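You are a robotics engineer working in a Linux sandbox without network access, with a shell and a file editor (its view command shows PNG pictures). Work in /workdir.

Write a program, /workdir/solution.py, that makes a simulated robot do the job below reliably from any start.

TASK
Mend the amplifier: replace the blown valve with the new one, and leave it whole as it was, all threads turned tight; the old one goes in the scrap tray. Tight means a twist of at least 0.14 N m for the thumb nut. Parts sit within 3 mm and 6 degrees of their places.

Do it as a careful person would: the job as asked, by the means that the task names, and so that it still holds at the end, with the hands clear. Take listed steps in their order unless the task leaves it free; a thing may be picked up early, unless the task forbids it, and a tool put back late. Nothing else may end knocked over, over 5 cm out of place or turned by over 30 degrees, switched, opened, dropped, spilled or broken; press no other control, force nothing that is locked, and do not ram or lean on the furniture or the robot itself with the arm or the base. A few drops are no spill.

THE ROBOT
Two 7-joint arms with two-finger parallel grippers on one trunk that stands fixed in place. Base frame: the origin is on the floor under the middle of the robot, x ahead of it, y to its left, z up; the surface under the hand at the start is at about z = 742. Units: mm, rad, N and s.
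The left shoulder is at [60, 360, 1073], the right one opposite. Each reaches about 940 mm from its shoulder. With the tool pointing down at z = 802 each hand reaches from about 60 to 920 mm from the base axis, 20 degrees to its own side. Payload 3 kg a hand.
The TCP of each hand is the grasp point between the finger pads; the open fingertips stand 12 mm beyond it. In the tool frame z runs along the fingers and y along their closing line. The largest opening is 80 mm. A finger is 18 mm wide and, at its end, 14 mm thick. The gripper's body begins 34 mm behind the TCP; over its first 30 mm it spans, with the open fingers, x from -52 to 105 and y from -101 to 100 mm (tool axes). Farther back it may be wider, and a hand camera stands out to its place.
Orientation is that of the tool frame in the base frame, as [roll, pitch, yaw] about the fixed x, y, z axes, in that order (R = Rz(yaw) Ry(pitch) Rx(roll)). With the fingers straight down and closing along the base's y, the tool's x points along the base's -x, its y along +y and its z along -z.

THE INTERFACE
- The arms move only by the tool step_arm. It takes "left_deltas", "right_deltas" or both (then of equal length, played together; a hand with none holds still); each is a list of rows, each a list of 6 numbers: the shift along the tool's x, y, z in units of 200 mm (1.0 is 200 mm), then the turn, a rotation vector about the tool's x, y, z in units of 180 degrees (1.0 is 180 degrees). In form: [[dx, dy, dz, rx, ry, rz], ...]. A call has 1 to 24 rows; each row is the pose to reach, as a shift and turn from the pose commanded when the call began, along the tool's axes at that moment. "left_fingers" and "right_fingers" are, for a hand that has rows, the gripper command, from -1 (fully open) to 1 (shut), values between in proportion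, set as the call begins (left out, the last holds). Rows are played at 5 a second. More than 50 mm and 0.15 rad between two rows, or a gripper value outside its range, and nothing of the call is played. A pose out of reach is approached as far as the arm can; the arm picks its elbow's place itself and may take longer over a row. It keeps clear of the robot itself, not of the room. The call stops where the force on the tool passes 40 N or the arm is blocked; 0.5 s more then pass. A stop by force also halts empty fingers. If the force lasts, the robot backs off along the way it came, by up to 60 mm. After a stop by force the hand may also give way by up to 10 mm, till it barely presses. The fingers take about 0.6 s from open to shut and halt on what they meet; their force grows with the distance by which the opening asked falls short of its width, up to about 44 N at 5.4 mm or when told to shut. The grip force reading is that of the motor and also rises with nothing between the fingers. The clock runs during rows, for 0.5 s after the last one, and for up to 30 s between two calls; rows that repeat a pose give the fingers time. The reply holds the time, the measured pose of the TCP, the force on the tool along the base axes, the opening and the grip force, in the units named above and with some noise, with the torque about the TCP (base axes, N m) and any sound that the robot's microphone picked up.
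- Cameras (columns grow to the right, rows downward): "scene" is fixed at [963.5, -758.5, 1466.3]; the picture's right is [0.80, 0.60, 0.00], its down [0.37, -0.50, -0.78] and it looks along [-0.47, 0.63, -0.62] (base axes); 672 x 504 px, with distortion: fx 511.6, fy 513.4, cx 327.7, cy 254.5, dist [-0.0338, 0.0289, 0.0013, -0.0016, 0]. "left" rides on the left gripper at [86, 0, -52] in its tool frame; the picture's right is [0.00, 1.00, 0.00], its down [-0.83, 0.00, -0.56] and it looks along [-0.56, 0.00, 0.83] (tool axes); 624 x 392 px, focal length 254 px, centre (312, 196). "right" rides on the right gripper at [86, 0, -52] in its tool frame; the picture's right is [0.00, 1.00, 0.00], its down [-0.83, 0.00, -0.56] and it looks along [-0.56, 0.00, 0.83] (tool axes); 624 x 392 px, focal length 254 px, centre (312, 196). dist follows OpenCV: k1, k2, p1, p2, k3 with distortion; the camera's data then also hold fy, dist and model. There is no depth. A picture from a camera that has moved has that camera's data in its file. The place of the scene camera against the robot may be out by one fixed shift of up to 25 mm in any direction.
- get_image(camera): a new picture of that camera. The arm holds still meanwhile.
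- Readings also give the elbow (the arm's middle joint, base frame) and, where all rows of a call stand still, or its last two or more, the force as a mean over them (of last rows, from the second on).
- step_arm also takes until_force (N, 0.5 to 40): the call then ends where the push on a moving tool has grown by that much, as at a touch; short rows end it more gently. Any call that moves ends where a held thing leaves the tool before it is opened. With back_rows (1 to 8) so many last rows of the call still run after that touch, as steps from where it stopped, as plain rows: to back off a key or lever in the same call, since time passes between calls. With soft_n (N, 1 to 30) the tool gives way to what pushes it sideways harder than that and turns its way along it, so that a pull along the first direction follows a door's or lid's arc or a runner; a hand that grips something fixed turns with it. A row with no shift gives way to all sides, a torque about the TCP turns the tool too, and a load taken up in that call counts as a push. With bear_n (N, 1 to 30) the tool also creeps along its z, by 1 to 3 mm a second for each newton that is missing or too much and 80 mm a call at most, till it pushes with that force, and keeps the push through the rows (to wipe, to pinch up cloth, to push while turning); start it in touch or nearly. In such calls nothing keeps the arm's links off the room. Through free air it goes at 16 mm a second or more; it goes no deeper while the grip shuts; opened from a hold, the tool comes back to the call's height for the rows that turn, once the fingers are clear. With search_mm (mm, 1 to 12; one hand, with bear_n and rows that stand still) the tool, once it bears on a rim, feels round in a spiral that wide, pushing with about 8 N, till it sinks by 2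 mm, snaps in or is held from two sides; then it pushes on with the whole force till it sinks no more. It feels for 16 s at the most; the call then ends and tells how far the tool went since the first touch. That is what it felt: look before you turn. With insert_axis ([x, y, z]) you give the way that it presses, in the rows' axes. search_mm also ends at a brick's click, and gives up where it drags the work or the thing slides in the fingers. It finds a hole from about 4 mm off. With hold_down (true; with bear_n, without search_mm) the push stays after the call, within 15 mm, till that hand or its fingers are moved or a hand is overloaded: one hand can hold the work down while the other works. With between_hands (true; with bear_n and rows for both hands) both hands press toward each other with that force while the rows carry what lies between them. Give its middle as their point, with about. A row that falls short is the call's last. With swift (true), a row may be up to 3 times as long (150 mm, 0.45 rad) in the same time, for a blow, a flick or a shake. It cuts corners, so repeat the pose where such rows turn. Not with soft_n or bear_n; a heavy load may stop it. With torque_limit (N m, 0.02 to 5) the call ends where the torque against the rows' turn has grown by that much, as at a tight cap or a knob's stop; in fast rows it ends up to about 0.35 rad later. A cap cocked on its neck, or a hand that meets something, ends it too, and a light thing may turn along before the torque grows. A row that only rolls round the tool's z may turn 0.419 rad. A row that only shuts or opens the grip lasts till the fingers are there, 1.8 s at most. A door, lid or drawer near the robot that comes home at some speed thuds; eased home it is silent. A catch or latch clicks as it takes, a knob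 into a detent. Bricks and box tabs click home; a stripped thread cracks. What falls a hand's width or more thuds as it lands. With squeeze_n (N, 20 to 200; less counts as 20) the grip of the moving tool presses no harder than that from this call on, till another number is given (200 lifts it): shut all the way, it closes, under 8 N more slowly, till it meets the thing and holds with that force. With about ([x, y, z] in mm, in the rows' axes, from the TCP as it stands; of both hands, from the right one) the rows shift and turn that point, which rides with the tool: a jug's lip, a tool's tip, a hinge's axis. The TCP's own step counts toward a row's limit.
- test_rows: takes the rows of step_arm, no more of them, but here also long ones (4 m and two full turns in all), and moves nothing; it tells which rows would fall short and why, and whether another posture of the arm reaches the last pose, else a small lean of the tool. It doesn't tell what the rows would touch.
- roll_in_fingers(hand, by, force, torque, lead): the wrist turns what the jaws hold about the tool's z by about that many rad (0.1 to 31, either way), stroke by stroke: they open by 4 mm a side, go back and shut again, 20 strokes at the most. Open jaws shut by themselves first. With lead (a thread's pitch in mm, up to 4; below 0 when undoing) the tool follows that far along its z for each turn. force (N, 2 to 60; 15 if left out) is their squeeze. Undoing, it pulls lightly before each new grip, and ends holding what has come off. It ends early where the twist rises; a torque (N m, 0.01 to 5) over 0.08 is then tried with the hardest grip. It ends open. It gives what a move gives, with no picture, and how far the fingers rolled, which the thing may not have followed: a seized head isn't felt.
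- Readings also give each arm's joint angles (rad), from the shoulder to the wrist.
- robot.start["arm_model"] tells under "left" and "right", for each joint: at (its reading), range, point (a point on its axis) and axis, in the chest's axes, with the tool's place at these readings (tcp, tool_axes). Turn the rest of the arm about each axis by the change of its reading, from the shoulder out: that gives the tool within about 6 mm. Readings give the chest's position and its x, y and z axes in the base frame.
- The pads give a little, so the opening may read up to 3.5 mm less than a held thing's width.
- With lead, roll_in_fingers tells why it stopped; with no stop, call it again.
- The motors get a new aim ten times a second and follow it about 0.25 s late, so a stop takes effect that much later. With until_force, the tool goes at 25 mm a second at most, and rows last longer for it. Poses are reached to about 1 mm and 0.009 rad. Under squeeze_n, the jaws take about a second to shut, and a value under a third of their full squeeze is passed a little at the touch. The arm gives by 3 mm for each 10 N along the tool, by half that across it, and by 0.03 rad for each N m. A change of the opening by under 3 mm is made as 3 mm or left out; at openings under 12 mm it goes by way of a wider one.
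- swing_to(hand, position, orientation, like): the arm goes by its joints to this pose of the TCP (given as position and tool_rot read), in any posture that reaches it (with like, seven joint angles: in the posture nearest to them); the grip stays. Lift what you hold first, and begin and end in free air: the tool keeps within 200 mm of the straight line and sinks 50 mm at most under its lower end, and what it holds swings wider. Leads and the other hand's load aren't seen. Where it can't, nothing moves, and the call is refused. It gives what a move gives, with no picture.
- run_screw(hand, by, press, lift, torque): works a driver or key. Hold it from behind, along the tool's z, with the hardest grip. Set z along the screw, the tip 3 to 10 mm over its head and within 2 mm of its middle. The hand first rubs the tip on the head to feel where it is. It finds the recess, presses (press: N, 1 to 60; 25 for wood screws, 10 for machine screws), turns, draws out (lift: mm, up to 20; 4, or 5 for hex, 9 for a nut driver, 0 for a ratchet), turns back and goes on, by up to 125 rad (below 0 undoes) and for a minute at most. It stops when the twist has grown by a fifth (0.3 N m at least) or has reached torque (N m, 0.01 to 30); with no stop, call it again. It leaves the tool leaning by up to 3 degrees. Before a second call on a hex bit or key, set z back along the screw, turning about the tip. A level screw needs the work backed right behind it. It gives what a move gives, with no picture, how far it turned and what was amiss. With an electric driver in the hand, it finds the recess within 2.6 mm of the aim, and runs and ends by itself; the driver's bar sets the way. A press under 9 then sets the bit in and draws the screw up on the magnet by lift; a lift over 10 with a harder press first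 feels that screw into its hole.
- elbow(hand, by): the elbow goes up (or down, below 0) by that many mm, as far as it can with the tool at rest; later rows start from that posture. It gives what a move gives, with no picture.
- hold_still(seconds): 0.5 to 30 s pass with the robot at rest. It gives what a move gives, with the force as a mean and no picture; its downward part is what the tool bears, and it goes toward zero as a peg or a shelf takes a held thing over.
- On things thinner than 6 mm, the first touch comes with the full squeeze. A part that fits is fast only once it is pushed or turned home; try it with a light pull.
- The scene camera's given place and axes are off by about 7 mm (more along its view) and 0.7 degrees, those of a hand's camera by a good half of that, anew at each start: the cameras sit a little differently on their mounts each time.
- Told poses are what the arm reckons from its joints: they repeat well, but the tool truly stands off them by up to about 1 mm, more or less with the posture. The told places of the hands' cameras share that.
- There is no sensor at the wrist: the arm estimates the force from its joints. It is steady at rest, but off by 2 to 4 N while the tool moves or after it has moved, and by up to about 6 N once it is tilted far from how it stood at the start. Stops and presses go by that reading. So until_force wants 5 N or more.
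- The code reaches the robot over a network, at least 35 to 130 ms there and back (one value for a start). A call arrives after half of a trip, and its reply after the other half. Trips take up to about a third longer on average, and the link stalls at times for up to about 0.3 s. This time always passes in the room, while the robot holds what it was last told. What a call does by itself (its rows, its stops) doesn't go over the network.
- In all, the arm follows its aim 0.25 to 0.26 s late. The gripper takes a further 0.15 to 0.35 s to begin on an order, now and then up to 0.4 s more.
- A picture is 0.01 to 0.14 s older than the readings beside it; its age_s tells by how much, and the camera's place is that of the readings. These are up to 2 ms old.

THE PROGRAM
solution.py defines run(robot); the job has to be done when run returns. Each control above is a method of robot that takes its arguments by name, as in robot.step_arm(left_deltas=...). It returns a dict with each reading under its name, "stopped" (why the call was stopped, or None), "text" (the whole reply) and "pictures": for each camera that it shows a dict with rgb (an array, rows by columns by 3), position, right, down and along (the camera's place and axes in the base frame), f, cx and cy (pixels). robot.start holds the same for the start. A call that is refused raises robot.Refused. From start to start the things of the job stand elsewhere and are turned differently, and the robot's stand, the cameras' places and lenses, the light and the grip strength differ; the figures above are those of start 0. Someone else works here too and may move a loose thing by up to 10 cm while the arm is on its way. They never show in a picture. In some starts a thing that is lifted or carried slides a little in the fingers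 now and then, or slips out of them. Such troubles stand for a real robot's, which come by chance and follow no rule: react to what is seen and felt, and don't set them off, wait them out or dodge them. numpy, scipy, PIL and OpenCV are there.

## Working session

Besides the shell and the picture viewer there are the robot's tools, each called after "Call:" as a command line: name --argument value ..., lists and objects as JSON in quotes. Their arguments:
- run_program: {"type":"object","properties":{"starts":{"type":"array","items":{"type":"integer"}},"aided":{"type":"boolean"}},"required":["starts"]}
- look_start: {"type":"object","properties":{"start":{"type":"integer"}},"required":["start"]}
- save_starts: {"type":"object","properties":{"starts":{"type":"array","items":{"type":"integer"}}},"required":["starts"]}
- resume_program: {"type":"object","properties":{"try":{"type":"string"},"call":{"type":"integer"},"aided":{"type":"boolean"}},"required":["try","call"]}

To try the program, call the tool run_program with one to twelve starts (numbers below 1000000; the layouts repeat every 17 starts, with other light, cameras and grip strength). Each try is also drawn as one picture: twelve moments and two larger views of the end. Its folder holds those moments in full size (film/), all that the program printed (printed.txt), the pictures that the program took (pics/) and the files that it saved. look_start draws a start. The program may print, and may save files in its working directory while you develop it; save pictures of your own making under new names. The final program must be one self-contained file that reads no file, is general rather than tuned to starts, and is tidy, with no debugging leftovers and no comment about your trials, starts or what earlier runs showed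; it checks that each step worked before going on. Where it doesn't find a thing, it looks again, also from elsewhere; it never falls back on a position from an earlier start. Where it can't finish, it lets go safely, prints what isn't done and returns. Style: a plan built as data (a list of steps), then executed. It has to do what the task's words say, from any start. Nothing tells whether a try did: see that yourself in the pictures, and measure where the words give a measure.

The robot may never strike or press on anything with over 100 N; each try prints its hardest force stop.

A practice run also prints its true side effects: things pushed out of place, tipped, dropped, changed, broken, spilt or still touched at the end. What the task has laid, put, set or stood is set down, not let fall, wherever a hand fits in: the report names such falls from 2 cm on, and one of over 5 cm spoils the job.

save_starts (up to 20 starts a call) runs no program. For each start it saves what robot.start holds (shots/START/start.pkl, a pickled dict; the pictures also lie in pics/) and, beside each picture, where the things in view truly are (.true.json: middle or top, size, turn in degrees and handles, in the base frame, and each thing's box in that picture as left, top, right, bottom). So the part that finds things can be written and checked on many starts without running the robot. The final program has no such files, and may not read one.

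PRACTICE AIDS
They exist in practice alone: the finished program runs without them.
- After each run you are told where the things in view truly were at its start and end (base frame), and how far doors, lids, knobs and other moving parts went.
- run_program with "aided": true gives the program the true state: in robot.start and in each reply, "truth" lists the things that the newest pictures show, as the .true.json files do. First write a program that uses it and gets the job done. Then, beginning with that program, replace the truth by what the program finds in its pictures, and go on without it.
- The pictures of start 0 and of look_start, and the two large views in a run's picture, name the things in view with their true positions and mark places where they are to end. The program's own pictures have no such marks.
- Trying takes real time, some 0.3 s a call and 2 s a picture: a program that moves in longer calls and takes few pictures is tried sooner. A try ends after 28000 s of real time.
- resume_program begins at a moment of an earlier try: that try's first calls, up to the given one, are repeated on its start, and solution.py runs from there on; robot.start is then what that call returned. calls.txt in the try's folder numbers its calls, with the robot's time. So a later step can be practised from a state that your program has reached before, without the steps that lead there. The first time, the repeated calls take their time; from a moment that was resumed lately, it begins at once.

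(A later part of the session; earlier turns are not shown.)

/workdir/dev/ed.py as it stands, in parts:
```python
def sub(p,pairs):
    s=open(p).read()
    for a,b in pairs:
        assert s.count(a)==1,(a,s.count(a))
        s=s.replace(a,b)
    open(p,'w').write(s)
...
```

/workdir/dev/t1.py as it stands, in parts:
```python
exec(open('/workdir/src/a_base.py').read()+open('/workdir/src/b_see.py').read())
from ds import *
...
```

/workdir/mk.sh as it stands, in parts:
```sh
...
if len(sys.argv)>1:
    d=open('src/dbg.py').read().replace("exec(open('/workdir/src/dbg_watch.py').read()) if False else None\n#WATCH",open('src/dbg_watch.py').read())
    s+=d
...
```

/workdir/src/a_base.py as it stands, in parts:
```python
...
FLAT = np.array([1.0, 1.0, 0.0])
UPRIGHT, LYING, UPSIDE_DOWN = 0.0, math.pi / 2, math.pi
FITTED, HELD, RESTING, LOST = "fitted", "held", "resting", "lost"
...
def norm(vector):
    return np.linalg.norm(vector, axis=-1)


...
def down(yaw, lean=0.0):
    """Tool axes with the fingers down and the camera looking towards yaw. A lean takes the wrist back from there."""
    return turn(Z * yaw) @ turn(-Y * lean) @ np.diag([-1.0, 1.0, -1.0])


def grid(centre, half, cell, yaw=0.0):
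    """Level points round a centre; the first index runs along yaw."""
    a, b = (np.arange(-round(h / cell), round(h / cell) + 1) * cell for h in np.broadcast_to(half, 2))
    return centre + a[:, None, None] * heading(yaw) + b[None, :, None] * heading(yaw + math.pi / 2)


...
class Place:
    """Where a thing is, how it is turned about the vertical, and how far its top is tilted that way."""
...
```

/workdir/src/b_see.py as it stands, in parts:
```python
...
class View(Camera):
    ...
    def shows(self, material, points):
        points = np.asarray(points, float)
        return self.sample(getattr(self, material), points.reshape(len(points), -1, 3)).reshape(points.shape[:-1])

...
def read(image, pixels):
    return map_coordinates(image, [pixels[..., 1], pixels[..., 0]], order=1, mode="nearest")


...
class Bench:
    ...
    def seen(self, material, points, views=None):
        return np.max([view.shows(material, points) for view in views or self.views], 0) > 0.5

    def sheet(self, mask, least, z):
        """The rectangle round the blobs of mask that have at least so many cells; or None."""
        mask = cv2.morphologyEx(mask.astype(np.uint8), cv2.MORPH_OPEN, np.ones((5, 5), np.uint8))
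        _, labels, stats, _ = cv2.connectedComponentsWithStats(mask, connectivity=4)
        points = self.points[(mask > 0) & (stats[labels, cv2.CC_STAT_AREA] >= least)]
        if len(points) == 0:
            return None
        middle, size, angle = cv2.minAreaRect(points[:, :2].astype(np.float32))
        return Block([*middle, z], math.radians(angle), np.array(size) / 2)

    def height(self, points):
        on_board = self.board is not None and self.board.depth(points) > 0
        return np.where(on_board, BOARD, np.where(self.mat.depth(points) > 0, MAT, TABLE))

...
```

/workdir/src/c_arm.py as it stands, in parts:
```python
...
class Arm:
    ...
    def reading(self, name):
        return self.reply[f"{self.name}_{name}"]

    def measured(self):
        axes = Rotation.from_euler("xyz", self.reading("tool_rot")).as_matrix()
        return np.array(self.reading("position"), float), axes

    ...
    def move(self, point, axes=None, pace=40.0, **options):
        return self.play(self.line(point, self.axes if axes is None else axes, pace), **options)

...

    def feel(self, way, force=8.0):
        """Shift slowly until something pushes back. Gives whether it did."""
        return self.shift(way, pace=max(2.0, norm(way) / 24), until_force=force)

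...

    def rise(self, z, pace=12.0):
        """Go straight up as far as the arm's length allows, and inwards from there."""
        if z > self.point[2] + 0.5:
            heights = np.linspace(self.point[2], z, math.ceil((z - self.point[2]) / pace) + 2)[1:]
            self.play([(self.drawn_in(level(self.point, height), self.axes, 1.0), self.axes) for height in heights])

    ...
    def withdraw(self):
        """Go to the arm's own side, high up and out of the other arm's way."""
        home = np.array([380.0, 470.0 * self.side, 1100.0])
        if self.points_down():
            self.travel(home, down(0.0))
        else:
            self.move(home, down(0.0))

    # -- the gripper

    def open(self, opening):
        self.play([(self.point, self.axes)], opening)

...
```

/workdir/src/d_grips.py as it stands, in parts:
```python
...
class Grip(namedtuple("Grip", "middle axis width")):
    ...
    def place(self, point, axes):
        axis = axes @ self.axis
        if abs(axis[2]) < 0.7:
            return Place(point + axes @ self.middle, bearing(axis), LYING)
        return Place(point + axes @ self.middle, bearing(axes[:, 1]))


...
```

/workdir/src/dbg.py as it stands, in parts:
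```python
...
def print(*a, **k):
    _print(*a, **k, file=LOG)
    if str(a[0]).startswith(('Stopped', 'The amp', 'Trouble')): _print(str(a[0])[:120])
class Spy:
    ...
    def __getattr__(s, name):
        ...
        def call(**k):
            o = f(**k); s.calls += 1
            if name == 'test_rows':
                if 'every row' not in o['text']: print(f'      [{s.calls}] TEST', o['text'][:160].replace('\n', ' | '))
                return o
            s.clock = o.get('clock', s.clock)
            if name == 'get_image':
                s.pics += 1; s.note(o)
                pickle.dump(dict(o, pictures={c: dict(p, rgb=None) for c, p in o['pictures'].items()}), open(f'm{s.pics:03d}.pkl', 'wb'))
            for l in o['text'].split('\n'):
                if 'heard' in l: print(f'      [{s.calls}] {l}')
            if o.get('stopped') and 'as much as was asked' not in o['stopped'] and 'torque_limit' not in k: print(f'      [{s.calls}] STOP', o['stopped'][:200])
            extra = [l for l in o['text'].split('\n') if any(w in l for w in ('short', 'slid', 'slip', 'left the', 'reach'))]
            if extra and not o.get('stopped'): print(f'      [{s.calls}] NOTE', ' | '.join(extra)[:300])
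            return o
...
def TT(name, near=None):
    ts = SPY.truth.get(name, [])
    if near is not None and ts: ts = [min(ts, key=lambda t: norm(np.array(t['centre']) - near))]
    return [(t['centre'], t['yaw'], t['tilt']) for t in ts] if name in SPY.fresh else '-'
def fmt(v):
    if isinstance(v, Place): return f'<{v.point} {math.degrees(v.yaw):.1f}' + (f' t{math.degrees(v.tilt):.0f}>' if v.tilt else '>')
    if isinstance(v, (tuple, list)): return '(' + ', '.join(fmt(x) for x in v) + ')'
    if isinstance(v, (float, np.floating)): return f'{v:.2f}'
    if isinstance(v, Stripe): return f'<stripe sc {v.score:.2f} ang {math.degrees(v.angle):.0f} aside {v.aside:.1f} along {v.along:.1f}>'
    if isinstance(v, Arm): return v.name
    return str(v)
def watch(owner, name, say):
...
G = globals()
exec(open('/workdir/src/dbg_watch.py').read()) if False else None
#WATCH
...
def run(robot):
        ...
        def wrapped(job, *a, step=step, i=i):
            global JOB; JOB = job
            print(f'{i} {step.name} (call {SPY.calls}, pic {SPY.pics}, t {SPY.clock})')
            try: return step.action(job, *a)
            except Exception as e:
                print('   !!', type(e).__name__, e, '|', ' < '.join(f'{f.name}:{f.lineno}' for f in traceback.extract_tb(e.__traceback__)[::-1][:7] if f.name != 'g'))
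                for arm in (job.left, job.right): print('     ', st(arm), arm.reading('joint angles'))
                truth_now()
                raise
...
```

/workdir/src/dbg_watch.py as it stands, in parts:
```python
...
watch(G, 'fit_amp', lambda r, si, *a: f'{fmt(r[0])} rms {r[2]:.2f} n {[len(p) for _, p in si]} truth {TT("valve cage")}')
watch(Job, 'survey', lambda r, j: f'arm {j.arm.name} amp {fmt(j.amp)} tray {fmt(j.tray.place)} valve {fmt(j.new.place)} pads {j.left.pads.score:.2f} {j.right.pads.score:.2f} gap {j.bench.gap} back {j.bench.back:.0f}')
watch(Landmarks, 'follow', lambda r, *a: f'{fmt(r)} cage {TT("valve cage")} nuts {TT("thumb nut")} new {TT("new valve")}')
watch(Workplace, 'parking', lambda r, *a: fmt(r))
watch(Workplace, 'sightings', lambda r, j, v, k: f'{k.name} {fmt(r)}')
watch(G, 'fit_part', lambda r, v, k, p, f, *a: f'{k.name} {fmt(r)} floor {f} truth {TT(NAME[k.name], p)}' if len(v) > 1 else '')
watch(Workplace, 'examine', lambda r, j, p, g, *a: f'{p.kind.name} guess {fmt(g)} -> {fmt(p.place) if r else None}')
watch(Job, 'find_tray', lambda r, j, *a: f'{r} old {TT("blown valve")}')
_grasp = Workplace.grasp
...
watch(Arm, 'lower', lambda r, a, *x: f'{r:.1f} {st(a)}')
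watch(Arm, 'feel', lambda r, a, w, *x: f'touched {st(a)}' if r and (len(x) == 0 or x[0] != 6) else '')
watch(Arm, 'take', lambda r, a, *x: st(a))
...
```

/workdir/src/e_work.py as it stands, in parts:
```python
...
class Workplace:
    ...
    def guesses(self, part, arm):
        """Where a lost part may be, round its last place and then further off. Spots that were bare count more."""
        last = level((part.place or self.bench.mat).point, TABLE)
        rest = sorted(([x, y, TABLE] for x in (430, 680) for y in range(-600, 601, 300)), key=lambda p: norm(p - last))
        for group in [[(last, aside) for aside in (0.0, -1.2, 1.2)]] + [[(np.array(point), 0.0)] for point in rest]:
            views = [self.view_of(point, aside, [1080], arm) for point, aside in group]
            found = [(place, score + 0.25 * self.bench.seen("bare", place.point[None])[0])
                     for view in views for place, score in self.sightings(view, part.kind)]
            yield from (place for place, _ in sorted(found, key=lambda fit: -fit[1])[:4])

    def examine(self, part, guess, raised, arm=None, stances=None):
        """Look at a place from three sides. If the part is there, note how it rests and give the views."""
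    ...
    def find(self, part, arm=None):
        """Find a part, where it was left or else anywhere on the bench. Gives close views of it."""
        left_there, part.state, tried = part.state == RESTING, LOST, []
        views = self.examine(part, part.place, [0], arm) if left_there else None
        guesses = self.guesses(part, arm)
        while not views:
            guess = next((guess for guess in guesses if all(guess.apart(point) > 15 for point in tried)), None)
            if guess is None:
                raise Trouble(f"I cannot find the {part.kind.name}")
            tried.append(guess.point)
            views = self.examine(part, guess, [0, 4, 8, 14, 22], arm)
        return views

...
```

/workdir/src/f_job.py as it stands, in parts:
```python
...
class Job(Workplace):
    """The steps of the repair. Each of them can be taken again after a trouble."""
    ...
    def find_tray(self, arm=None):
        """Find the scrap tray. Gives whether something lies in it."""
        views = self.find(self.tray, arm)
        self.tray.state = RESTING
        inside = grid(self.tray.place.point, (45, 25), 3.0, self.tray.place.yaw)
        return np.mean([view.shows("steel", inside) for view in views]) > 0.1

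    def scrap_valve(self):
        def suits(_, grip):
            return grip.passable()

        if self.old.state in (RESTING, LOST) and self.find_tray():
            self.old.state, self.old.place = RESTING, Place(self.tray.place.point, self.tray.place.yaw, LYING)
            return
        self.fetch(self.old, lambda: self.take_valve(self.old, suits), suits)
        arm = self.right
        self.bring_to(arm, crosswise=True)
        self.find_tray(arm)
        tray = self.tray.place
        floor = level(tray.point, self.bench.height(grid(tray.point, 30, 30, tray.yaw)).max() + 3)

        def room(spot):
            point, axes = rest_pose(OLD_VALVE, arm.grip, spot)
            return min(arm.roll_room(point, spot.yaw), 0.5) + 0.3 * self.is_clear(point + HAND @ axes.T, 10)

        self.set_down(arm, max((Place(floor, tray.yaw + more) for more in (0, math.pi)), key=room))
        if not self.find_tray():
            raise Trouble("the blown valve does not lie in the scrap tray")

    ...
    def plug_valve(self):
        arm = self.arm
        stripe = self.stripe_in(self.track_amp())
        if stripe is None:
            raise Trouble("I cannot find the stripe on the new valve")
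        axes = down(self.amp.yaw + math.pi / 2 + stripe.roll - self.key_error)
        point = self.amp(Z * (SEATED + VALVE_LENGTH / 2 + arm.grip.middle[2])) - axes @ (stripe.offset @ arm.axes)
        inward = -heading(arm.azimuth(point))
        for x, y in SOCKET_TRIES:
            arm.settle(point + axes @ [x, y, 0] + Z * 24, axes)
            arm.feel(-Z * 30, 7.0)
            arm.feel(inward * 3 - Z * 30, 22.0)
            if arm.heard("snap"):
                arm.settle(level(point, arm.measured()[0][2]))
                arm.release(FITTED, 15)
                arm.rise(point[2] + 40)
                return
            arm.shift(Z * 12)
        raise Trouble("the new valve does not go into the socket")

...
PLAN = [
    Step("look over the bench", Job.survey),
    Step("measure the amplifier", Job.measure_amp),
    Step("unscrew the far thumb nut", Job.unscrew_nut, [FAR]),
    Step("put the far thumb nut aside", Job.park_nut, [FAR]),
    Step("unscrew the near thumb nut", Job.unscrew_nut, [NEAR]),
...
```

```bash
cd /workdir; cat dev/ed.py; python - <<'E'
import sys; sys.path.insert(0,'dev')
from ed import *
sub('src/f_job.py','''        """Find the scrap tray. Gives whether something lies in it."""
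        views = self.find(self.tray, arm)
        self.tray.state = RESTING
        inside = grid(self.tray.place.point, (45, 25), 3.0, self.tray.place.yaw)
        return np.mean([view.shows("steel", inside) for view in views]) > 0.1
''','''        views = self.find(self.tray, arm)
        self.tray.state = RESTING
        return views

    def is_scrapped(self):
        """Look whether the blown valve, which no hand holds, lies in the scrap tray."""
        self.old.state = LOST
        views, tray = self.find_tray(), self.tray.place
        if np.mean([view.shows("steel", grid(tray.point, (45, 25), 3.0, tray.yaw)) for view in views]) > 0.1:
            self.old.state, self.old.place = RESTING, Place(tray.point + 7 * Z, tray.yaw, LYING)
        return self.old.state == RESTING
''')
sub('src/f_job.py','''        if self.old.state in (RESTING, LOST) and self.find_tray():
            self.old.state, self.old.place = RESTING, Place(self.tray.place.point, self.tray.place.yaw, LYING)
            return
''','''        if self.old.state in (RESTING, LOST) and self.is_scrapped():
            return
''')
sub('src/f_job.py','''        if not self.find_tray():
''','''        if not self.is_scrapped():
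''')
sub('src/c_arm.py','''            self.move(home, down(0.0))

''','''            self.move(home, down(0.0))
        if abs(self.reading("joint angles")[2]) > 0.4 and not self.held:  # the elbow has wandered aside
            self.reply = self.robot.swing_to(hand=self.name, position=home.tolist(), orientation=[math.pi, 0, math.pi],
                                             like=[0, -0.7, 0, 2.6, 0, 1.2, -0.3])

''')
sub('src/dbg_watch.py','''watch(Job, 'find_tray', lambda r, j, *a: f'{r} old {TT("blown valve")}')''','''def share(views, tray): return [round(float(view.shows("steel", grid(tray.point, (45, 25), 3.0, tray.yaw)).mean()), 2) for view in views]
watch(Job, 'find_tray', lambda r, j, *a: f'share {share(r, j.tray.place)} old {TT("blown valve")}')''')
sub('src/dbg_watch.py','''watch(Workplace, 'sightings', lambda r, j, v, k: f'{k.name} {fmt(r)}')''','''watch(Workplace, 'sightings', lambda r, j, v, k: f'{k.name} {fmt(sorted(r, key=lambda f: -f[1])[:3])}' if r and SPY.pics > 5 else '')''')
sub('src/dbg.py','''            print(f'{i} {step.name} (call {SPY.calls}, pic {SPY.pics}, t {SPY.clock})')''','''            print(f'{i} {step.name} (call {SPY.calls}, pic {SPY.pics}, t {SPY.clock}) q2 {job.left.reading("joint angles")[2]} {job.right.reading("joint angles")[2]}')''')
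sub('src/dbg.py','''            s.clock = o.get('clock', s.clock)
''','''            s.clock = o.get('clock', s.clock)
            if name == 'swing_to': print(f'      [{s.calls}] SWING', k['hand'], o[k['hand'] + '_joint angles'], o[k['hand'] + '_position'])
''')
sub('src/dbg_watch.py','''watch(Job, 'survey', lambda r, j: f'arm {j.arm.name} amp {fmt(j.amp)} tray {fmt(j.tray.place)} valve {fmt(j.new.place)} pads {j.left.pads.score:.2f} {j.right.pads.score:.2f} gap {j.bench.gap} back {j.bench.back:.0f}')
''','''watch(Job, 'survey', lambda r, j: f'arm {j.arm.name} amp {fmt(j.amp)} tray {fmt(j.tray.place)} valve {fmt(j.new.place)} pads {j.left.pads.score:.2f} {j.right.pads.score:.2f} gap {j.bench.gap} back {j.bench.back:.0f}')
PLAN[0] = PLAN[0]._replace(action=Job.survey)
''')
E
./mk.sh dbg
```

```text
def sub(p,pairs):
    s=open(p).read()
    for a,b in pairs:
        assert s.count(a)==1,(a,s.count(a))
        s=s.replace(a,b)
    open(p,'w').write(s)
def between(p,a,b,new):
    s=open(p).read(); i=s.index(a); j=s.index(b,i+1) if b else len(s)
    open(p,'w').write(s[:i]+new+s[j:])Traceback (most recent call last):
  File "<stdin>", line 3, in <module>
TypeError: sub() takes 2 positional arguments but 3 were given
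```

Call:
run_program --starts '[3,11,5,16]' --aided true

```text
start 3: the program ran to its end; ended at 917 s after 644 calls; force stops 0; side effects: none; picture: runs/023_start3/film.png
truly, at the start (base frame, mm): valve amplifier middle [793.0, 145.0, 817.0], turned -116.0 degrees; valve cage middle [777.0, 95.0, 856.0], turned -116.0 degrees; new valve middle [416.0, -618.0, 762.0], turned -40.0 degrees; thumb nut middle [804.0, 151.0, 893.0], turned -116.0 degrees; thumb nut middle [751.0, 39.0, 893.0], turned -116.0 degrees; blown valve middle [777.0, 95.0, 842.0], turned -116.0 degrees; scrap tray top [461.0, -254.0, 754.0], turned -2.0 degrees; scrap tray middle [461.0, -254.0, 762.0], turned -2.0 degrees; leaflet middle [799.0, -380.0, 873.0], turned -90.0 degrees; plywood job board middle [422.0, -378.0, 754.0], turned -90.0 degrees; finger guard middle [566.0, 228.0, 755.0], turned -90.0 degrees; guard rest middle [567.0, 230.0, 747.0], turned -90.0 degrees; polish bottle middle [370.0, -80.0, 792.0], turned -90.0 degrees; pickup ring middle [447.0, 221.0, 744.0], turned -90.0 degrees; pickup ring middle [447.0, 297.0, 744.0], turned -90.0 degrees; tailpiece middle [457.0, 155.0, 747.0], turned -90.0 degrees
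truly, at the end (base frame, mm): valve amplifier middle [793.0, 144.0, 817.0], turned -116.0 degrees; valve cage middle [666.0, 225.0, 788.0], turned 48.0 degrees; new valve middle [416.0, -618.0, 762.0], turned -40.0 degrees; thumb nut middle [611.0, 144.0, 746.0], turned -165.0 degrees; thumb nut middle [639.0, 8.0, 746.0], turned 96.0 degrees; blown valve middle [464.0, -259.0, 769.0], turned -86.0 degrees; scrap tray top [461.0, -254.0, 754.0], turned -2.0 degrees; plywood job board middle [422.0, -378.0, 754.0], turned -90.0 degrees; pickup ring middle [447.0, 297.0, 744.0], turned -90.0 degrees; scrap tray middle [461.0, -254.0, 762.0], turned -2.0 degrees; covered pickup middle [335.0, 221.0, 753.0], turned -90.0 degrees; pickup ring middle [447.0, 221.0, 744.0], turned -90.0 degrees
Trouble while I tried to put the far thumb nut aside: the thumb nut slipped out of the left hand.
Trouble while I tried to lay the blown valve in the scrap tray: I cannot find the scrap tray.
Trouble while I tried to lay the blown valve in the scrap tray: I cannot find the scrap tray.
Trouble while I tried to lay the blown valve in the scrap tray: I cannot find the scrap tray.
Trouble while I tried to lay the blown valve in the scrap tray: I cannot find the scrap tray.
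Trouble while I tried to lay the blown valve in the scrap tray: I cannot find the scrap tray.
Trouble while I tried to lay the blown valve in the scrap tray: I cannot find the scrap tray.
Stopped. Not done: lay the blown valve in the scrap tray; fit the new valve; put the cage back; start the near thumb nut

start 11: the program ran to its end; ended at 860 s after 618 calls; force stops 0; side effects: none; picture: runs/023_start11/film.png
truly, at the start (base frame, mm): valve amplifier middle [718.0, -27.0, 817.0], turned -104.0 degrees; valve cage middle [713.0, -79.0, 856.0], turned -104.0 degrees; new valve middle [474.0, -418.0, 765.0], turned 144.0 degrees; thumb nut middle [727.0, -19.0, 893.0], turned -104.0 degrees; thumb nut middle [698.0, -140.0, 893.0], turned -104.0 degrees; blown valve middle [713.0, -79.0, 842.0], turned -104.0 degrees; scrap tray top [378.0, -432.0, 754.0], turned -105.0 degrees; scrap tray middle [378.0, -432.0, 762.0], turned -105.0 degrees; polish bottle middle [370.0, -180.0, 792.0], turned -90.0 degrees; fret oil bottle middle [301.0, -180.0, 783.0], turned -90.0 degrees; plywood job board middle [422.0, -476.0, 754.0], turned -95.0 degrees; pick tin middle [378.0, -105.0, 770.0], turned -90.0 degrees; wax jar middle [301.0, -105.0, 765.0], turned -90.0 degrees; orange duster middle [520.0, -118.0, 762.0], its own corners [[569.0, -86.0, 741.0], [595.0, -158.0, 743.0], [475.0, -88.0, 771.0], [455.0, -45.0, 741.0]], 20% lying open
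truly, at the end (base frame, mm): valve amplifier middle [718.0, -27.0, 817.0], turned -104.0 degrees; valve cage middle [406.0, -8.0, 788.0], turned -135.0 degrees; new valve middle [474.0, -418.0, 765.0], turned 144.0 degrees; thumb nut middle [567.0, 18.0, 746.0], turned 157.0 degrees; thumb nut middle [594.0, -188.0, 746.0], turned -160.0 degrees; blown valve middle [385.0, -437.0, 769.0], turned 156.0 degrees; scrap tray top [378.0, -432.0, 754.0], turned -105.0 degrees; scrap tray middle [378.0, -432.0, 762.0], turned -105.0 degrees; plywood job board middle [422.0, -476.0, 754.0], turned -95.0 degrees; polish bottle middle [370.0, -180.0, 792.0], turned -90.0 degrees; fret oil bottle middle [301.0, -180.0, 783.0], turned -90.0 degrees
Trouble while I tried to put the cage aside: the cage met something before it was down.
Trouble while I tried to put the cage aside: the cage met something before it was down.
Trouble while I tried to lay the blown valve in the scrap tray: I cannot find the scrap tray.
Trouble while I tried to lay the blown valve in the scrap tray: I cannot find the scrap tray.
Trouble while I tried to lay the blown valve in the scrap tray: I cannot find the scrap tray.
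Trouble while I tried to lay the blown valve in the scrap tray: I cannot find the scrap tray.
Trouble while I tried to lay the blown valve in the scrap tray: I cannot find the scrap tray.
Trouble while I tried to lay the blown valve in the scrap tray: I cannot find the scrap tray.
Stopped. Not done: lay the blown valve in the scrap tray; fit the new valve; put the cage back; start the near thumb nut

start 5: the program ran to its end; ended at 843 s after 590 calls; force stops 0; side effects: none; picture: runs/023_start5/film.png
truly, at the start (base frame, mm): valve amplifier middle [747.0, 50.0, 817.0], turned -111.0 degrees; valve cage middle [735.0, -1.0, 856.0], turned -111.0 degrees; new valve middle [627.0, -413.0, 758.0], turned -179.0 degrees; thumb nut middle [758.0, 57.0, 893.0], turned -111.0 degrees; thumb nut middle [712.0, -58.0, 893.0], turned -111.0 degrees; blown valve middle [735.0, -1.0, 842.0], turned -111.0 degrees; scrap tray top [376.0, -387.0, 754.0], turned 40.0 degrees; plywood job board middle [455.0, -382.0, 754.0], turned -99.0 degrees; scrap tray middle [376.0, -387.0, 762.0], turned 40.0 degrees; tailpiece middle [457.0, 155.0, 747.0], turned -90.0 degrees; polish bottle middle [370.0, -80.0, 792.0], turned -90.0 degrees; finger guard middle [566.0, 229.0, 755.0], turned -90.0 degrees; leaflet middle [799.0, -380.0, 873.0], turned -90.0 degrees; pickup ring middle [447.0, 221.0, 744.0], turned -90.0 degrees; guard rest middle [567.0, 230.0, 747.0], turned -90.0 degrees; orange duster middle [520.0, -18.0, 762.0], its own corners [[569.0, 14.0, 741.0], [595.0, -58.0, 743.0], [475.0, 12.0, 771.0], [455.0, 55.0, 741.0]], 20% lying open
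truly, at the end (base frame, mm): valve amplifier middle [746.0, 50.0, 817.0], turned -112.0 degrees; valve cage middle [622.0, 37.0, 788.0], turned -30.0 degrees; new valve middle [627.0, -413.0, 758.0], turned -179.0 degrees; thumb nut middle [612.0, 127.0, 746.0], turned -166.0 degrees; thumb nut middle [593.0, -81.0, 746.0], turned -122.0 degrees; blown valve middle [384.0, -388.0, 769.0], turned -44.0 degrees; scrap tray top [376.0, -387.0, 754.0], turned 40.0 degrees; scrap tray middle [376.0, -387.0, 762.0], turned 40.0 degrees; plywood job board middle [455.0, -382.0, 754.0], turned -99.0 degrees; pickup ring middle [447.0, 297.0, 744.0], turned -90.0 degrees; covered pickup middle [335.0, 221.0, 753.0], turned -90.0 degrees; pickup ring middle [447.0, 221.0, 744.0], turned -90.0 degrees
Trouble while I tried to lay the blown valve in the scrap tray: I cannot find the scrap tray.
Trouble while I tried to lay the blown valve in the scrap tray: I cannot find the scrap tray.
Trouble while I tried to lay the blown valve in the scrap tray: I cannot find the scrap tray.
Trouble while I tried to lay the blown valve in the scrap tray: I cannot find the scrap tray.
Trouble while I tried to lay the blown valve in the scrap tray: I cannot find the scrap tray.
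Trouble while I tried to lay the blown valve in the scrap tray: I cannot find the scrap tray.
Stopped. Not done: lay the blown valve in the scrap tray; fit the new valve; put the cage back; start the near thumb nut

start 16: the program ran to its end; ended at 1013 s after 677 calls; force stops 0; side effects: none; picture: runs/023_start16/film.png
truly, at the start (base frame, mm): valve amplifier middle [815.0, 308.0, 817.0], turned -44.0 degrees; valve cage middle [858.0, 277.0, 856.0], turned -44.0 degrees; new valve middle [438.0, -82.0, 765.0], turned -119.0 degrees; thumb nut middle [813.0, 320.0, 893.0], turned -44.0 degrees; thumb nut middle [902.0, 235.0, 893.0], turned -44.0 degrees; blown valve middle [858.0, 277.0, 842.0], turned -44.0 degrees; scrap tray top [412.0, -253.0, 754.0], turned 83.0 degrees; leaflet middle [849.0, -230.0, 873.0], turned -90.0 degrees; pickup ring middle [497.0, 447.0, 744.0], turned -90.0 degrees; finger guard middle [616.0, 379.0, 755.0], turned -90.0 degrees; pickup ring middle [497.0, 371.0, 744.0], turned -90.0 degrees; guard rest middle [617.0, 380.0, 747.0], turned -90.0 degrees; plywood job board middle [486.0, -235.0, 754.0], turned -84.0 degrees
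truly, at the end (base frame, mm): valve amplifier middle [815.0, 308.0, 817.0], turned -44.0 degrees; valve cage middle [667.0, 81.0, 788.0], turned -25.0 degrees; new valve middle [438.0, -82.0, 765.0], turned -119.0 degrees; thumb nut middle [621.0, 252.0, 746.0], turned -57.0 degrees; thumb nut middle [666.0, 180.0, 746.0], turned -79.0 degrees; blown valve middle [409.0, -254.0, 769.0], turned 165.0 degrees; scrap tray top [412.0, -253.0, 754.0], turned 83.0 degrees; covered pickup middle [385.0, 371.0, 753.0], turned -90.0 degrees; pickup ring middle [497.0, 447.0, 744.0], turned -90.0 degrees; pickup ring middle [497.0, 371.0, 744.0], turned -90.0 degrees; bridge middle [385.0, 310.0, 746.0], turned -90.0 degrees; maple caddy middle [485.0, -608.0, 753.0], turned -90.0 degrees; scrap tray middle [412.0, -253.0, 762.0], turned 83.0 degrees; tailpiece middle [507.0, 305.0, 747.0], turned -90.0 degrees; finger guard middle [616.0, 379.0, 755.0], turned -90.0 degrees; plywood job board middle [486.0, -235.0, 754.0], turned -84.0 degrees
Trouble while I tried to lay the blown valve in the scrap tray: I cannot find the scrap tray.
Trouble while I tried to lay the blown valve in the scrap tray: I cannot find the scrap tray.
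Trouble while I tried to lay the blown valve in the scrap tray: I cannot find the scrap tray.
Trouble while I tried to lay the blown valve in the scrap tray: I cannot find the scrap tray.
Trouble while I tried to lay the blown valve in the scrap tray: I cannot find the scrap tray.
Trouble while I tried to lay the blown valve in the scrap tray: I cannot find the scrap tray.
Stopped. Not done: lay the blown valve in the scrap tray; fit the new valve; put the cage back; start the near thumb nut
```

```bash
cd /workdir; cat > dev/ed.py <<'E'
def sub(p,pairs,new=None):
    if new is not None: pairs=[(pairs,new)]
    s=open(p).read()
    for a,b in pairs:
        assert s.count(a)==1,(a,s.count(a))
        s=s.replace(a,b)
    open(p,'w').write(s)
def between(p,a,b,new):
    s=open(p).read(); i=s.index(a); j=s.index(b,i+1) if b else len(s)
    open(p,'w').write(s[:i]+new+s[j:])
E
python - <<'E'
import sys; sys.path.insert(0,'dev')
from ed import *
sub('src/f_job.py','''        """Find the scrap tray. Gives whether something lies in it."""
        views = self.find(self.tray, arm)
        self.tray.state = RESTING
        inside = grid(self.tray.place.point, (45, 25), 3.0, self.tray.place.yaw)
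        return np.mean([view.shows("steel", inside) for view in views]) > 0.1
''','''        views = self.find(self.tray, arm)
        self.tray.state = RESTING
        return views

    def is_scrapped(self):
        """Look whether the blown valve, which no hand holds, lies in the scrap tray."""
        self.old.state = LOST
        views, tray = self.find_tray(), self.tray.place
        if np.mean([view.shows("steel", grid(tray.point, (45, 25), 3.0, tray.yaw)) for view in views]) > 0.1:
            self.old.state, self.old.place = RESTING, Place(tray.point + 7 * Z, tray.yaw, LYING)
        return self.old.state == RESTING
''')
sub('src/f_job.py','''        if self.old.state in (RESTING, LOST) and self.find_tray():
            self.old.state, self.old.place = RESTING, Place(self.tray.place.point, self.tray.place.yaw, LYING)
            return
''','''        if self.old.state in (RESTING, LOST) and self.is_scrapped():
            return
''')
sub('src/f_job.py','''        if not self.find_tray():
''','''        if not self.is_scrapped():
''')
sub('src/c_arm.py','''            self.move(home, down(0.0))

''','''            self.move(home, down(0.0))
        if abs(self.reading("joint angles")[2]) > 0.4 and not self.held:  # the elbow has wandered aside
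            self.reply = self.robot.swing_to(hand=self.name, position=home.tolist(), orientation=[math.pi, 0, math.pi],
                                             like=[0, -0.7, 0, 2.6, 0, 1.2, -0.3])

''')
sub('src/dbg_watch.py','''watch(Job, 'find_tray', lambda r, j, *a: f'{r} old {TT("blown valve")}')''','''def share(views, tray): return [round(float(view.shows("steel", grid(tray.point, (45, 25), 3.0, tray.yaw)).mean()), 2) for view in views]
watch(Job, 'find_tray', lambda r, j, *a: f'share {share(r, j.tray.place)} old {TT("blown valve")}')''')
sub('src/dbg_watch.py','''watch(Workplace, 'sightings', lambda r, j, v, k: f'{k.name} {fmt(r)}')''','''watch(Workplace, 'sightings', lambda r, j, v, k: f'{k.name} {fmt(sorted(r, key=lambda f: -f[1])[:3])}' if r and SPY.pics > 5 else '')''')
sub('src/dbg.py','''            print(f'{i} {step.name} (call {SPY.calls}, pic {SPY.pics}, t {SPY.clock})')''','''            print(f'{i} {step.name} (call {SPY.calls}, pic {SPY.pics}, t {SPY.clock}) q2 {job.left.reading("joint angles")[2]} {job.right.reading("joint angles")[2]}')''')
sub('src/dbg.py','''            s.clock = o.get('clock', s.clock)
''','''            s.clock = o.get('clock', s.clock)
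            if name == 'swing_to': print(f'      [{s.calls}] SWING', k['hand'], o[k['hand'] + '_joint angles'], o[k['hand'] + '_position'])
''')
sub('src/dbg_watch.py','''watch(Job, 'survey', lambda r, j: f'arm {j.arm.name} amp {fmt(j.amp)} tray {fmt(j.tray.place)} valve {fmt(j.new.place)} pads {j.left.pads.score:.2f} {j.right.pads.score:.2f} gap {j.bench.gap} back {j.bench.back:.0f}')
''','''watch(Job, 'survey', lambda r, j: f'arm {j.arm.name} amp {fmt(j.amp)} tray {fmt(j.tray.place)} valve {fmt(j.new.place)} pads {j.left.pads.score:.2f} {j.right.pads.score:.2f} gap {j.bench.gap} back {j.bench.back:.0f}')
PLAN[0] = PLAN[0]._replace(action=Job.survey)
''')
E
./mk.sh dbg; sed -n '/^6 put the cage/,/^7 lay/p' runs/023_start11/log.txt | cut -c1-250; sed -n '/^3 put the far/,/^4 uns/p' runs/023_start3/log.txt | cut -c1-250
```

```text
6 put the cage aside (call 210, pic 12, t 331.2)
    [214 p13] follow: <[712.7 -80.6   0. ] -104.0> cage [([713.0, -80.0, 856.0], -104.0, 0)] nuts [([567.0, 18.0, 746.0], 157.0, 0), ([594.0, -188.0, 746.0], -160.0, 0)] new [([474.0, -418.0, 765.0], 144.0, 92)]
    [214] grasp right cage at [712.7 -80.6 893. ] yaw 76 z-axis [   0.    0. -100.] middle [ 0.  0. 37.] lean 0 w 46.0 cost ()
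    [222 p13] take: r [713.3 -80.8 892.7] d[ 0.6 -0.2 -0.3] F[1.1, 0.4, 0.9] w45.5/25.0
    [224 p14] fit_held_cage: above 0.58 turn -0.00 truth [([713.0, -80.0, 856.0], -104.0, 0)]
    [226 p14] parking: <[612. -63. 740.] -61.7>
    [231 p14] lower: 34.7 r [612.3 -63.1 859.7] d[ 0.3 -0.1  0. ] F[2.3, 0.1, -1.1] w45.5/25.3
   !! Trouble the cage met something before it was down | set_down:1215 < put_aside:1224 < park_cage:1500 < wrapped:1801
      l [ 379.9  470.2 1099.8] d[-0.1  0.2 -0.2] F[0.5, -0.4, 2.1] w80.1/0.0 [-0.569, -0.703, 0.206, 2.628, 0.145, 1.211, -0.463]
      r [612.3 -63.1 859.7] d[ 0.3 -0.1  0. ] F[2.3, 0.1, -1.1] w45.5/25.3 [0.335, 0.525, 0.166, 1.92, -0.129, 0.705, 1.649]
      truth {'thumb nut': [([567.0, 18.0, 746.0], 157.0, 0), ([594.0, -188.0, 746.0], -160.0, 0)], 'valve cage': [([613.0, -64.0, 824.0], 118.0, 1)], 'new valve': [([474.0, -418.0, 765.0], 144.0, 92)], 'blown valve': [([713.0, -80.0, 842.0], -104.0, 
Trouble while I tried to put the cage aside: the cage met something before it was down.
6 put the cage aside (call 236, pic 17, t 367.8)
    [236 p17] parking: <[468.  27. 740.] 43.5>
    [242 p17] lower: 13.6 r [468.7  26.6 838.6] d[ 0.7 -0.4  0. ] F[1.9, -1.7, 0.1] w45.5/24.9
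   !! Trouble the cage met something before it was down | set_down:1215 < put_aside:1224 < park_cage:1500 < wrapped:1801
      l [ 379.8  469.5 1099.7] d[-0.2 -0.5 -0.3] F[-1.1, 0.0, 1.3] w80.1/0.1 [-0.56, -0.703, 0.201, 2.63, 0.138, 1.211, -0.456]
      r [468.7  26.6 838.6] d[ 0.7 -0.4  0. ] F[1.9, -1.7, 0.1] w45.5/24.9 [0.386, 0.443, 0.36, 2.169, -0.283, 0.571, 0.197]
      truth {'thumb nut': [([567.0, 18.0, 746.0], 157.0, 0), ([594.0, -188.0, 746.0], -160.0, 0)], 'valve cage': [([469.0, 27.0, 803.0], -137.0, 1)], 'new valve': [([474.0, -418.0, 765.0], 144.0, 92)], 'blown valve': [([713.0, -80.0, 842.0], -104.0, 
Trouble while I tried to put the cage aside: the cage met something before it was down.
6 put the cage aside (call 247, pic 20, t 382.6)
    [247 p20] parking: <[405.  -9. 740.] 45.5>
    [251 p20] lower: -1.1 r [405.4  -8.7 823.9] d[0.4 0.3 0. ] F[0.9, 1.0, 1.0] w45.5/25.0
7 lay the blown valve in the scrap tray (call 253, pic 20, t 394.4)
3 put the far thumb nut aside (call 110, pic 11, t 173.2)
    [112 p11] parking: <[612. 144. 740.] -21.4>
      [113] heard: thud
      [113] STOP stopped in row 11 (left hand): the held thing left the tool; the commanded pose is now the measured one
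   !! Trouble the thumb nut slipped out of the left hand | check_hold:708 < play:698 < move:726 < travel:770 < set_down:1212 < put_aside:1224 < park_nut:1424
      l [613.4 144.3 925.1] d[0. 0. 0.] F[0.3, -0.8, -0.5] w9.5/0.1 [0.168, 0.323, 0.211, 2.047, -0.099, 0.777, 0.08]
      r [ 380.1 -470.4 1099. ] d[ 0.1 -0.4 -1. ] F[2.2, 1.5, 1.7] w80.1/0.0 [-0.145, -0.7, -0.161, 2.634, -0.115, 1.201, -0.225]
      truth {'thumb nut': [([624.0, 151.0, 746.0], -155.0, 0), ([751.0, 39.0, 893.0], -116.0, 0)], 'valve cage': [([777.0, 95.0, 856.0], -116.0, 0)], 'new valve': [([416.0, -618.0, 762.0], -40.0, 81)], 'blown valve': [([777.0, 95.0, 842.0], -116.0, 0
Trouble while I tried to put the far thumb nut aside: the thumb nut slipped out of the left hand.
3 put the far thumb nut aside (call 119, pic 14, t 183.3)
    [122 p15] follow: <[778.3  94.7   0. ] -115.7> cage [([777.0, 95.0, 856.0], -116.0, 0)] nuts [([624.0, 151.0, 746.0], -155.0, 0), ([751.0, 39.0, 893.0], -116.0, 0)] new [([416.0, -618.0, 762.0], -40.0, 81)]
    [122 p15] fit_nut: (<[805.2 150.6 906. ] 0.0>, 0.00) beyond 0.00 truth [([751.0, 39.0, 893.0], -116.0, 0)]
    [131 p18] sightings: thumb nut ((<[ 292.3 -117.1  753. ] 266.0 t90>, 0.73), (<[627.2 147.6 751. ] 32.0 t90>, 0.95), (<[307.  -69.9 751. ] 262.0 t90>, 0.74), (<[ 291.7 -118.9  751. ] 266.0 t90>, 0.73), (<[ 292.3 -117.1  753. ] 266.0 t90>, 0.73), (
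    [131 p18] sightings: thumb nut ((<[624.6 144.8 751. ] 116.0 t90>, 0.98), (<[296.8 -83.4 751. ] 18.0 t90>, 0.70), (<[624.3 144.7 751. ] 100.0 t90>, 0.98))
    [131 p18] sightings: thumb nut ((<[628.9 152.8 751. ] 178.0 t90>, 0.95))
    [145 p21] fit_part: thumb nut (<[624.2 150.9 750.5] 0.0>, 0.96) floor 740.0 truth [([624.0, 151.0, 746.0], -155.0, 0)]
    [145 p21] examine: thumb nut guess <[624.6 144.8 751. ] 116.0 t90> -> <[624.2 150.9 750.5] 0.0>
    [146] grasp left thumb nut at [624.2 150.9 759.5] yaw -15 z-axis [   0.    0. -100.] middle [0. 0. 9.] lean -0 w 22.0 cost (2.22)
    [155 p21] take: l [623.8 151.2 759.3] d[-0.4  0.3 -0.2] F[0.3, -0.4, 0.4] w20.2/24.3
    [156 p21] parking: <[612. 144. 740.] -21.4>
    [160 p21] lower: 3.8 l [611.5 144.  759.3] d[-0.5  0.   0. ] F[-0.1, 0.1, 2.1] w20.2/23.5
4 unscrew the near thumb nut (call 162, pic 21, t 253.3)
```

```bash
cd /workdir; python - <<'E'
import sys; sys.path.insert(0,'dev')
from ed import *
between('src/c_arm.py','    def feel(','    def rise(','''    def feel(self, way, forces=(8.0, 10.0)):
        """Shift slowly. Gives whether something pushes back with each of the forces: a single reading may err."""
        goal = self.point + way
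        return all(self.move(goal, pace=max(2.0, norm(goal - self.point) / 24), until_force=force) for force in forces)

    def lower(self, z):
        """Go straight down till something bears the tool, at most a little past z. Gives how far above z it ends."""
        for force in (6.0, 7.5, 9.0, 11.0):
            self.feel(Z * (z - 7 - self.point[2]), [force])
            above = self.measured()[0][2] - z
            if above < 3:
                break
        return above

''')
sub('src/f_job.py','''            arm.feel(-Z * 30, 7.0)
            arm.feel(inward * 3 - Z * 30, 22.0)
''','''            arm.feel(-Z * 30, [7.0])
            arm.feel(inward * 3 - Z * 30, [22.0])
''')
sub('src/e_work.py','''            views = self.examine(part, guess, [0, 4, 8, 14, 22], arm)
''','''            views = self.examine(part, guess, [0] if self.bench.was_bare(guess) else [0, 4, 8, 14, 22], arm)
''')
sub('src/e_work.py','''score + 0.25 * self.bench.seen("bare", place.point[None])[0])''','''score + 0.25 * self.bench.was_bare(place))''')
sub('src/b_see.py','''    def sheet(self, mask, least, z):''','''    def was_bare(self, place):
        points = grid(place.point, 9, 3.0)
        return self.seen("bare", points * FLAT + Z * self.height(points)[..., None]).mean() > 0.8

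    def sheet(self, mask, least, z):''')
sub('src/dbg_watch.py','''if r and (len(x) == 0 or x[0] != 6) else '')''','''if r and (len(x) == 0 or x[0] != [6.0]) else '')''')
E
./mk.sh dbg && echo ok
```

```text
ok
```

Call:
run_program --starts '[3,11,5,16]' --aided true

```text
start 3: the program ran to its end; ended at 1003 s after 680 calls; force stops 0; side effects: none; picture: runs/024_start3/film.png
truly, at the start (base frame, mm): valve amplifier middle [793.0, 145.0, 817.0], turned -116.0 degrees; valve cage middle [777.0, 95.0, 856.0], turned -116.0 degrees; new valve middle [416.0, -618.0, 762.0], turned -40.0 degrees; thumb nut middle [804.0, 151.0, 893.0], turned -116.0 degrees; thumb nut middle [751.0, 39.0, 893.0], turned -116.0 degrees; blown valve middle [777.0, 95.0, 842.0], turned -116.0 degrees; scrap tray top [461.0, -254.0, 754.0], turned -2.0 degrees; scrap tray middle [461.0, -254.0, 762.0], turned -2.0 degrees; leaflet middle [799.0, -380.0, 873.0], turned -90.0 degrees; plywood job board middle [422.0, -378.0, 754.0], turned -90.0 degrees; finger guard middle [566.0, 228.0, 755.0], turned -90.0 degrees; guard rest middle [567.0, 230.0, 747.0], turned -90.0 degrees; polish bottle middle [370.0, -80.0, 792.0], turned -90.0 degrees; pickup ring middle [447.0, 221.0, 744.0], turned -90.0 degrees; pickup ring middle [447.0, 297.0, 744.0], turned -90.0 degrees; tailpiece middle [457.0, 155.0, 747.0], turned -90.0 degrees
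truly, at the end (base frame, mm): valve amplifier middle [794.0, 144.0, 817.0], turned -115.0 degrees; valve cage middle [666.0, 224.0, 788.0], turned 47.0 degrees; new valve middle [416.0, -618.0, 762.0], turned -40.0 degrees; thumb nut middle [613.0, 144.0, 746.0], turned -164.0 degrees; thumb nut middle [640.0, 9.0, 746.0], turned -113.0 degrees; blown valve middle [467.0, -249.0, 769.0], turned 82.0 degrees; scrap tray top [461.0, -254.0, 754.0], turned -2.0 degrees; plywood job board middle [422.0, -378.0, 754.0], turned -90.0 degrees; pickup ring middle [447.0, 297.0, 744.0], turned -90.0 degrees; scrap tray middle [461.0, -254.0, 762.0], turned -2.0 degrees; covered pickup middle [335.0, 221.0, 753.0], turned -90.0 degrees; pickup ring middle [447.0, 221.0, 744.0], turned -90.0 degrees
Trouble while I tried to lay the blown valve in the scrap tray: I cannot find the scrap tray.
Trouble while I tried to lay the blown valve in the scrap tray: I cannot find the scrap tray.
Trouble while I tried to lay the blown valve in the scrap tray: I cannot find the scrap tray.
Trouble while I tried to lay the blown valve in the scrap tray: I cannot find the scrap tray.
Trouble while I tried to lay the blown valve in the scrap tray: I cannot find the scrap tray.
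Trouble while I tried to lay the blown valve in the scrap tray: I cannot find the scrap tray.
Stopped. Not done: lay the blown valve in the scrap tray; fit the new valve; put the cage back; start the near thumb nut

start 11: the program ran to its end; ended at 999 s after 711 calls; force stops 0; side effects: none; picture: runs/024_start11/film.png
truly, at the start (base frame, mm): valve amplifier middle [718.0, -27.0, 817.0], turned -104.0 degrees; valve cage middle [713.0, -79.0, 856.0], turned -104.0 degrees; new valve middle [474.0, -418.0, 765.0], turned 144.0 degrees; thumb nut middle [727.0, -19.0, 893.0], turned -104.0 degrees; thumb nut middle [698.0, -140.0, 893.0], turned -104.0 degrees; blown valve middle [713.0, -79.0, 842.0], turned -104.0 degrees; scrap tray top [378.0, -432.0, 754.0], turned -105.0 degrees; scrap tray middle [378.0, -432.0, 762.0], turned -105.0 degrees; polish bottle middle [370.0, -180.0, 792.0], turned -90.0 degrees; fret oil bottle middle [301.0, -180.0, 783.0], turned -90.0 degrees; plywood job board middle [422.0, -476.0, 754.0], turned -95.0 degrees; pick tin middle [378.0, -105.0, 770.0], turned -90.0 degrees; wax jar middle [301.0, -105.0, 765.0], turned -90.0 degrees; orange duster middle [520.0, -118.0, 762.0], its own corners [[569.0, -86.0, 741.0], [595.0, -158.0, 743.0], [475.0, -88.0, 771.0], [455.0, -45.0, 741.0]], 20% lying open
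truly, at the end (base frame, mm): valve amplifier middle [717.0, -28.0, 817.0], turned -104.0 degrees; valve cage middle [444.0, 19.0, 788.0], turned -136.0 degrees; new valve middle [474.0, -418.0, 765.0], turned 144.0 degrees; thumb nut middle [567.0, 18.0, 746.0], turned 158.0 degrees; thumb nut middle [594.0, -189.0, 746.0], turned -161.0 degrees; blown valve middle [375.0, -434.0, 769.0], turned -8.0 degrees; scrap tray top [378.0, -432.0, 754.0], turned -105.0 degrees; scrap tray middle [378.0, -432.0, 762.0], turned -105.0 degrees; plywood job board middle [422.0, -476.0, 754.0], turned -95.0 degrees; polish bottle middle [370.0, -180.0, 792.0], turned -90.0 degrees; fret oil bottle middle [301.0, -180.0, 783.0], turned -90.0 degrees
Trouble while I tried to put the cage aside: the cage met something before it was down.
Trouble while I tried to lay the blown valve in the scrap tray: I cannot find the scrap tray.
Trouble while I tried to lay the blown valve in the scrap tray: I cannot find the scrap tray.
Trouble while I tried to lay the blown valve in the scrap tray: I cannot find the scrap tray.
Trouble while I tried to lay the blown valve in the scrap tray: I cannot find the scrap tray.
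Trouble while I tried to lay the blown valve in the scrap tray: I cannot find the scrap tray.
Trouble while I tried to lay the blown valve in the scrap tray: I cannot find the scrap tray.
Stopped. Not done: lay the blown valve in the scrap tray; fit the new valve; put the cage back; start the near thumb nut

start 5: the program ran to its end; ended at 974 s after 681 calls; force stops 0; side effects: none; picture: runs/024_start5/film.png
truly, at the start (base frame, mm): valve amplifier middle [747.0, 50.0, 817.0], turned -111.0 degrees; valve cage middle [735.0, -1.0, 856.0], turned -111.0 degrees; new valve middle [627.0, -413.0, 758.0], turned -179.0 degrees; thumb nut middle [758.0, 57.0, 893.0], turned -111.0 degrees; thumb nut middle [712.0, -58.0, 893.0], turned -111.0 degrees; blown valve middle [735.0, -1.0, 842.0], turned -111.0 degrees; scrap tray top [376.0, -387.0, 754.0], turned 40.0 degrees; plywood job board middle [455.0, -382.0, 754.0], turned -99.0 degrees; scrap tray middle [376.0, -387.0, 762.0], turned 40.0 degrees; tailpiece middle [457.0, 155.0, 747.0], turned -90.0 degrees; polish bottle middle [370.0, -80.0, 792.0], turned -90.0 degrees; finger guard middle [566.0, 229.0, 755.0], turned -90.0 degrees; leaflet middle [799.0, -380.0, 873.0], turned -90.0 degrees; pickup ring middle [447.0, 221.0, 744.0], turned -90.0 degrees; guard rest middle [567.0, 230.0, 747.0], turned -90.0 degrees; orange duster middle [520.0, -18.0, 762.0], its own corners [[569.0, 14.0, 741.0], [595.0, -58.0, 743.0], [475.0, 12.0, 771.0], [455.0, 55.0, 741.0]], 20% lying open
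truly, at the end (base frame, mm): valve amplifier middle [745.0, 51.0, 817.0], turned -112.0 degrees; valve cage middle [620.0, 37.0, 788.0], turned -29.0 degrees; new valve middle [627.0, -413.0, 758.0], turned -179.0 degrees; thumb nut middle [612.0, 127.0, 746.0], turned -166.0 degrees; thumb nut middle [594.0, -81.0, 746.0], turned -122.0 degrees; blown valve middle [383.0, -388.0, 769.0], turned -44.0 degrees; scrap tray top [376.0, -387.0, 754.0], turned 40.0 degrees; scrap tray middle [376.0, -387.0, 762.0], turned 40.0 degrees; plywood job board middle [455.0, -382.0, 754.0], turned -99.0 degrees; pickup ring middle [447.0, 297.0, 744.0], turned -90.0 degrees; covered pickup middle [335.0, 221.0, 753.0], turned -90.0 degrees; pickup ring middle [447.0, 221.0, 744.0], turned -90.0 degrees
Trouble while I tried to lay the blown valve in the scrap tray: I cannot find the scrap tray.
Trouble while I tried to lay the blown valve in the scrap tray: I cannot find the scrap tray.
Trouble while I tried to lay the blown valve in the scrap tray: I cannot find the scrap tray.
Trouble while I tried to lay the blown valve in the scrap tray: I cannot find the scrap tray.
Trouble while I tried to lay the blown valve in the scrap tray: I cannot find the scrap tray.
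Trouble while I tried to lay the blown valve in the scrap tray: I cannot find the scrap tray.
Stopped. Not done: lay the blown valve in the scrap tray; fit the new valve; put the cage back; start the near thumb nut

start 16: the program ran to its end; ended at 1147 s after 763 calls; force stops 0; side effects: none; picture: runs/024_start16/film.png
truly, at the start (base frame, mm): valve amplifier middle [815.0, 308.0, 817.0], turned -44.0 degrees; valve cage middle [858.0, 277.0, 856.0], turned -44.0 degrees; new valve middle [438.0, -82.0, 765.0], turned -119.0 degrees; thumb nut middle [813.0, 320.0, 893.0], turned -44.0 degrees; thumb nut middle [902.0, 235.0, 893.0], turned -44.0 degrees; blown valve middle [858.0, 277.0, 842.0], turned -44.0 degrees; scrap tray top [412.0, -253.0, 754.0], turned 83.0 degrees; leaflet middle [849.0, -230.0, 873.0], turned -90.0 degrees; pickup ring middle [497.0, 447.0, 744.0], turned -90.0 degrees; finger guard middle [616.0, 379.0, 755.0], turned -90.0 degrees; pickup ring middle [497.0, 371.0, 744.0], turned -90.0 degrees; guard rest middle [617.0, 380.0, 747.0], turned -90.0 degrees; plywood job board middle [486.0, -235.0, 754.0], turned -84.0 degrees
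truly, at the end (base frame, mm): valve amplifier middle [815.0, 308.0, 817.0], turned -44.0 degrees; valve cage middle [669.0, 82.0, 788.0], turned -25.0 degrees; new valve middle [438.0, -82.0, 765.0], turned -119.0 degrees; thumb nut middle [622.0, 252.0, 746.0], turned -58.0 degrees; thumb nut middle [666.0, 181.0, 746.0], turned -62.0 degrees; blown valve middle [409.0, -252.0, 769.0], turned 166.0 degrees; scrap tray top [412.0, -253.0, 754.0], turned 83.0 degrees; covered pickup middle [385.0, 371.0, 753.0], turned -90.0 degrees; pickup ring middle [497.0, 447.0, 744.0], turned -90.0 degrees; pickup ring middle [497.0, 371.0, 744.0], turned -90.0 degrees; bridge middle [385.0, 310.0, 746.0], turned -90.0 degrees; maple caddy middle [485.0, -608.0, 753.0], turned -90.0 degrees; scrap tray middle [412.0, -253.0, 762.0], turned 83.0 degrees; tailpiece middle [507.0, 305.0, 747.0], turned -90.0 degrees; finger guard middle [616.0, 379.0, 755.0], turned -90.0 degrees; guard rest middle [617.0, 380.0, 747.0], turned -90.0 degrees
Trouble while I tried to lay the blown valve in the scrap tray: I cannot find the scrap tray.
Trouble while I tried to lay the blown valve in the scrap tray: I cannot find the scrap tray.
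Trouble while I tried to lay the blown valve in the scrap tray: I cannot find the scrap tray.
Trouble while I tried to lay the blown valve in the scrap tray: I cannot find the scrap tray.
Trouble while I tried to lay the blown valve in the scrap tray: I cannot find the scrap tray.
Trouble while I tried to lay the blown valve in the scrap tray: I cannot find the scrap tray.
Stopped. Not done: lay the blown valve in the scrap tray; fit the new valve; put the cage back; start the near thumb nut
```

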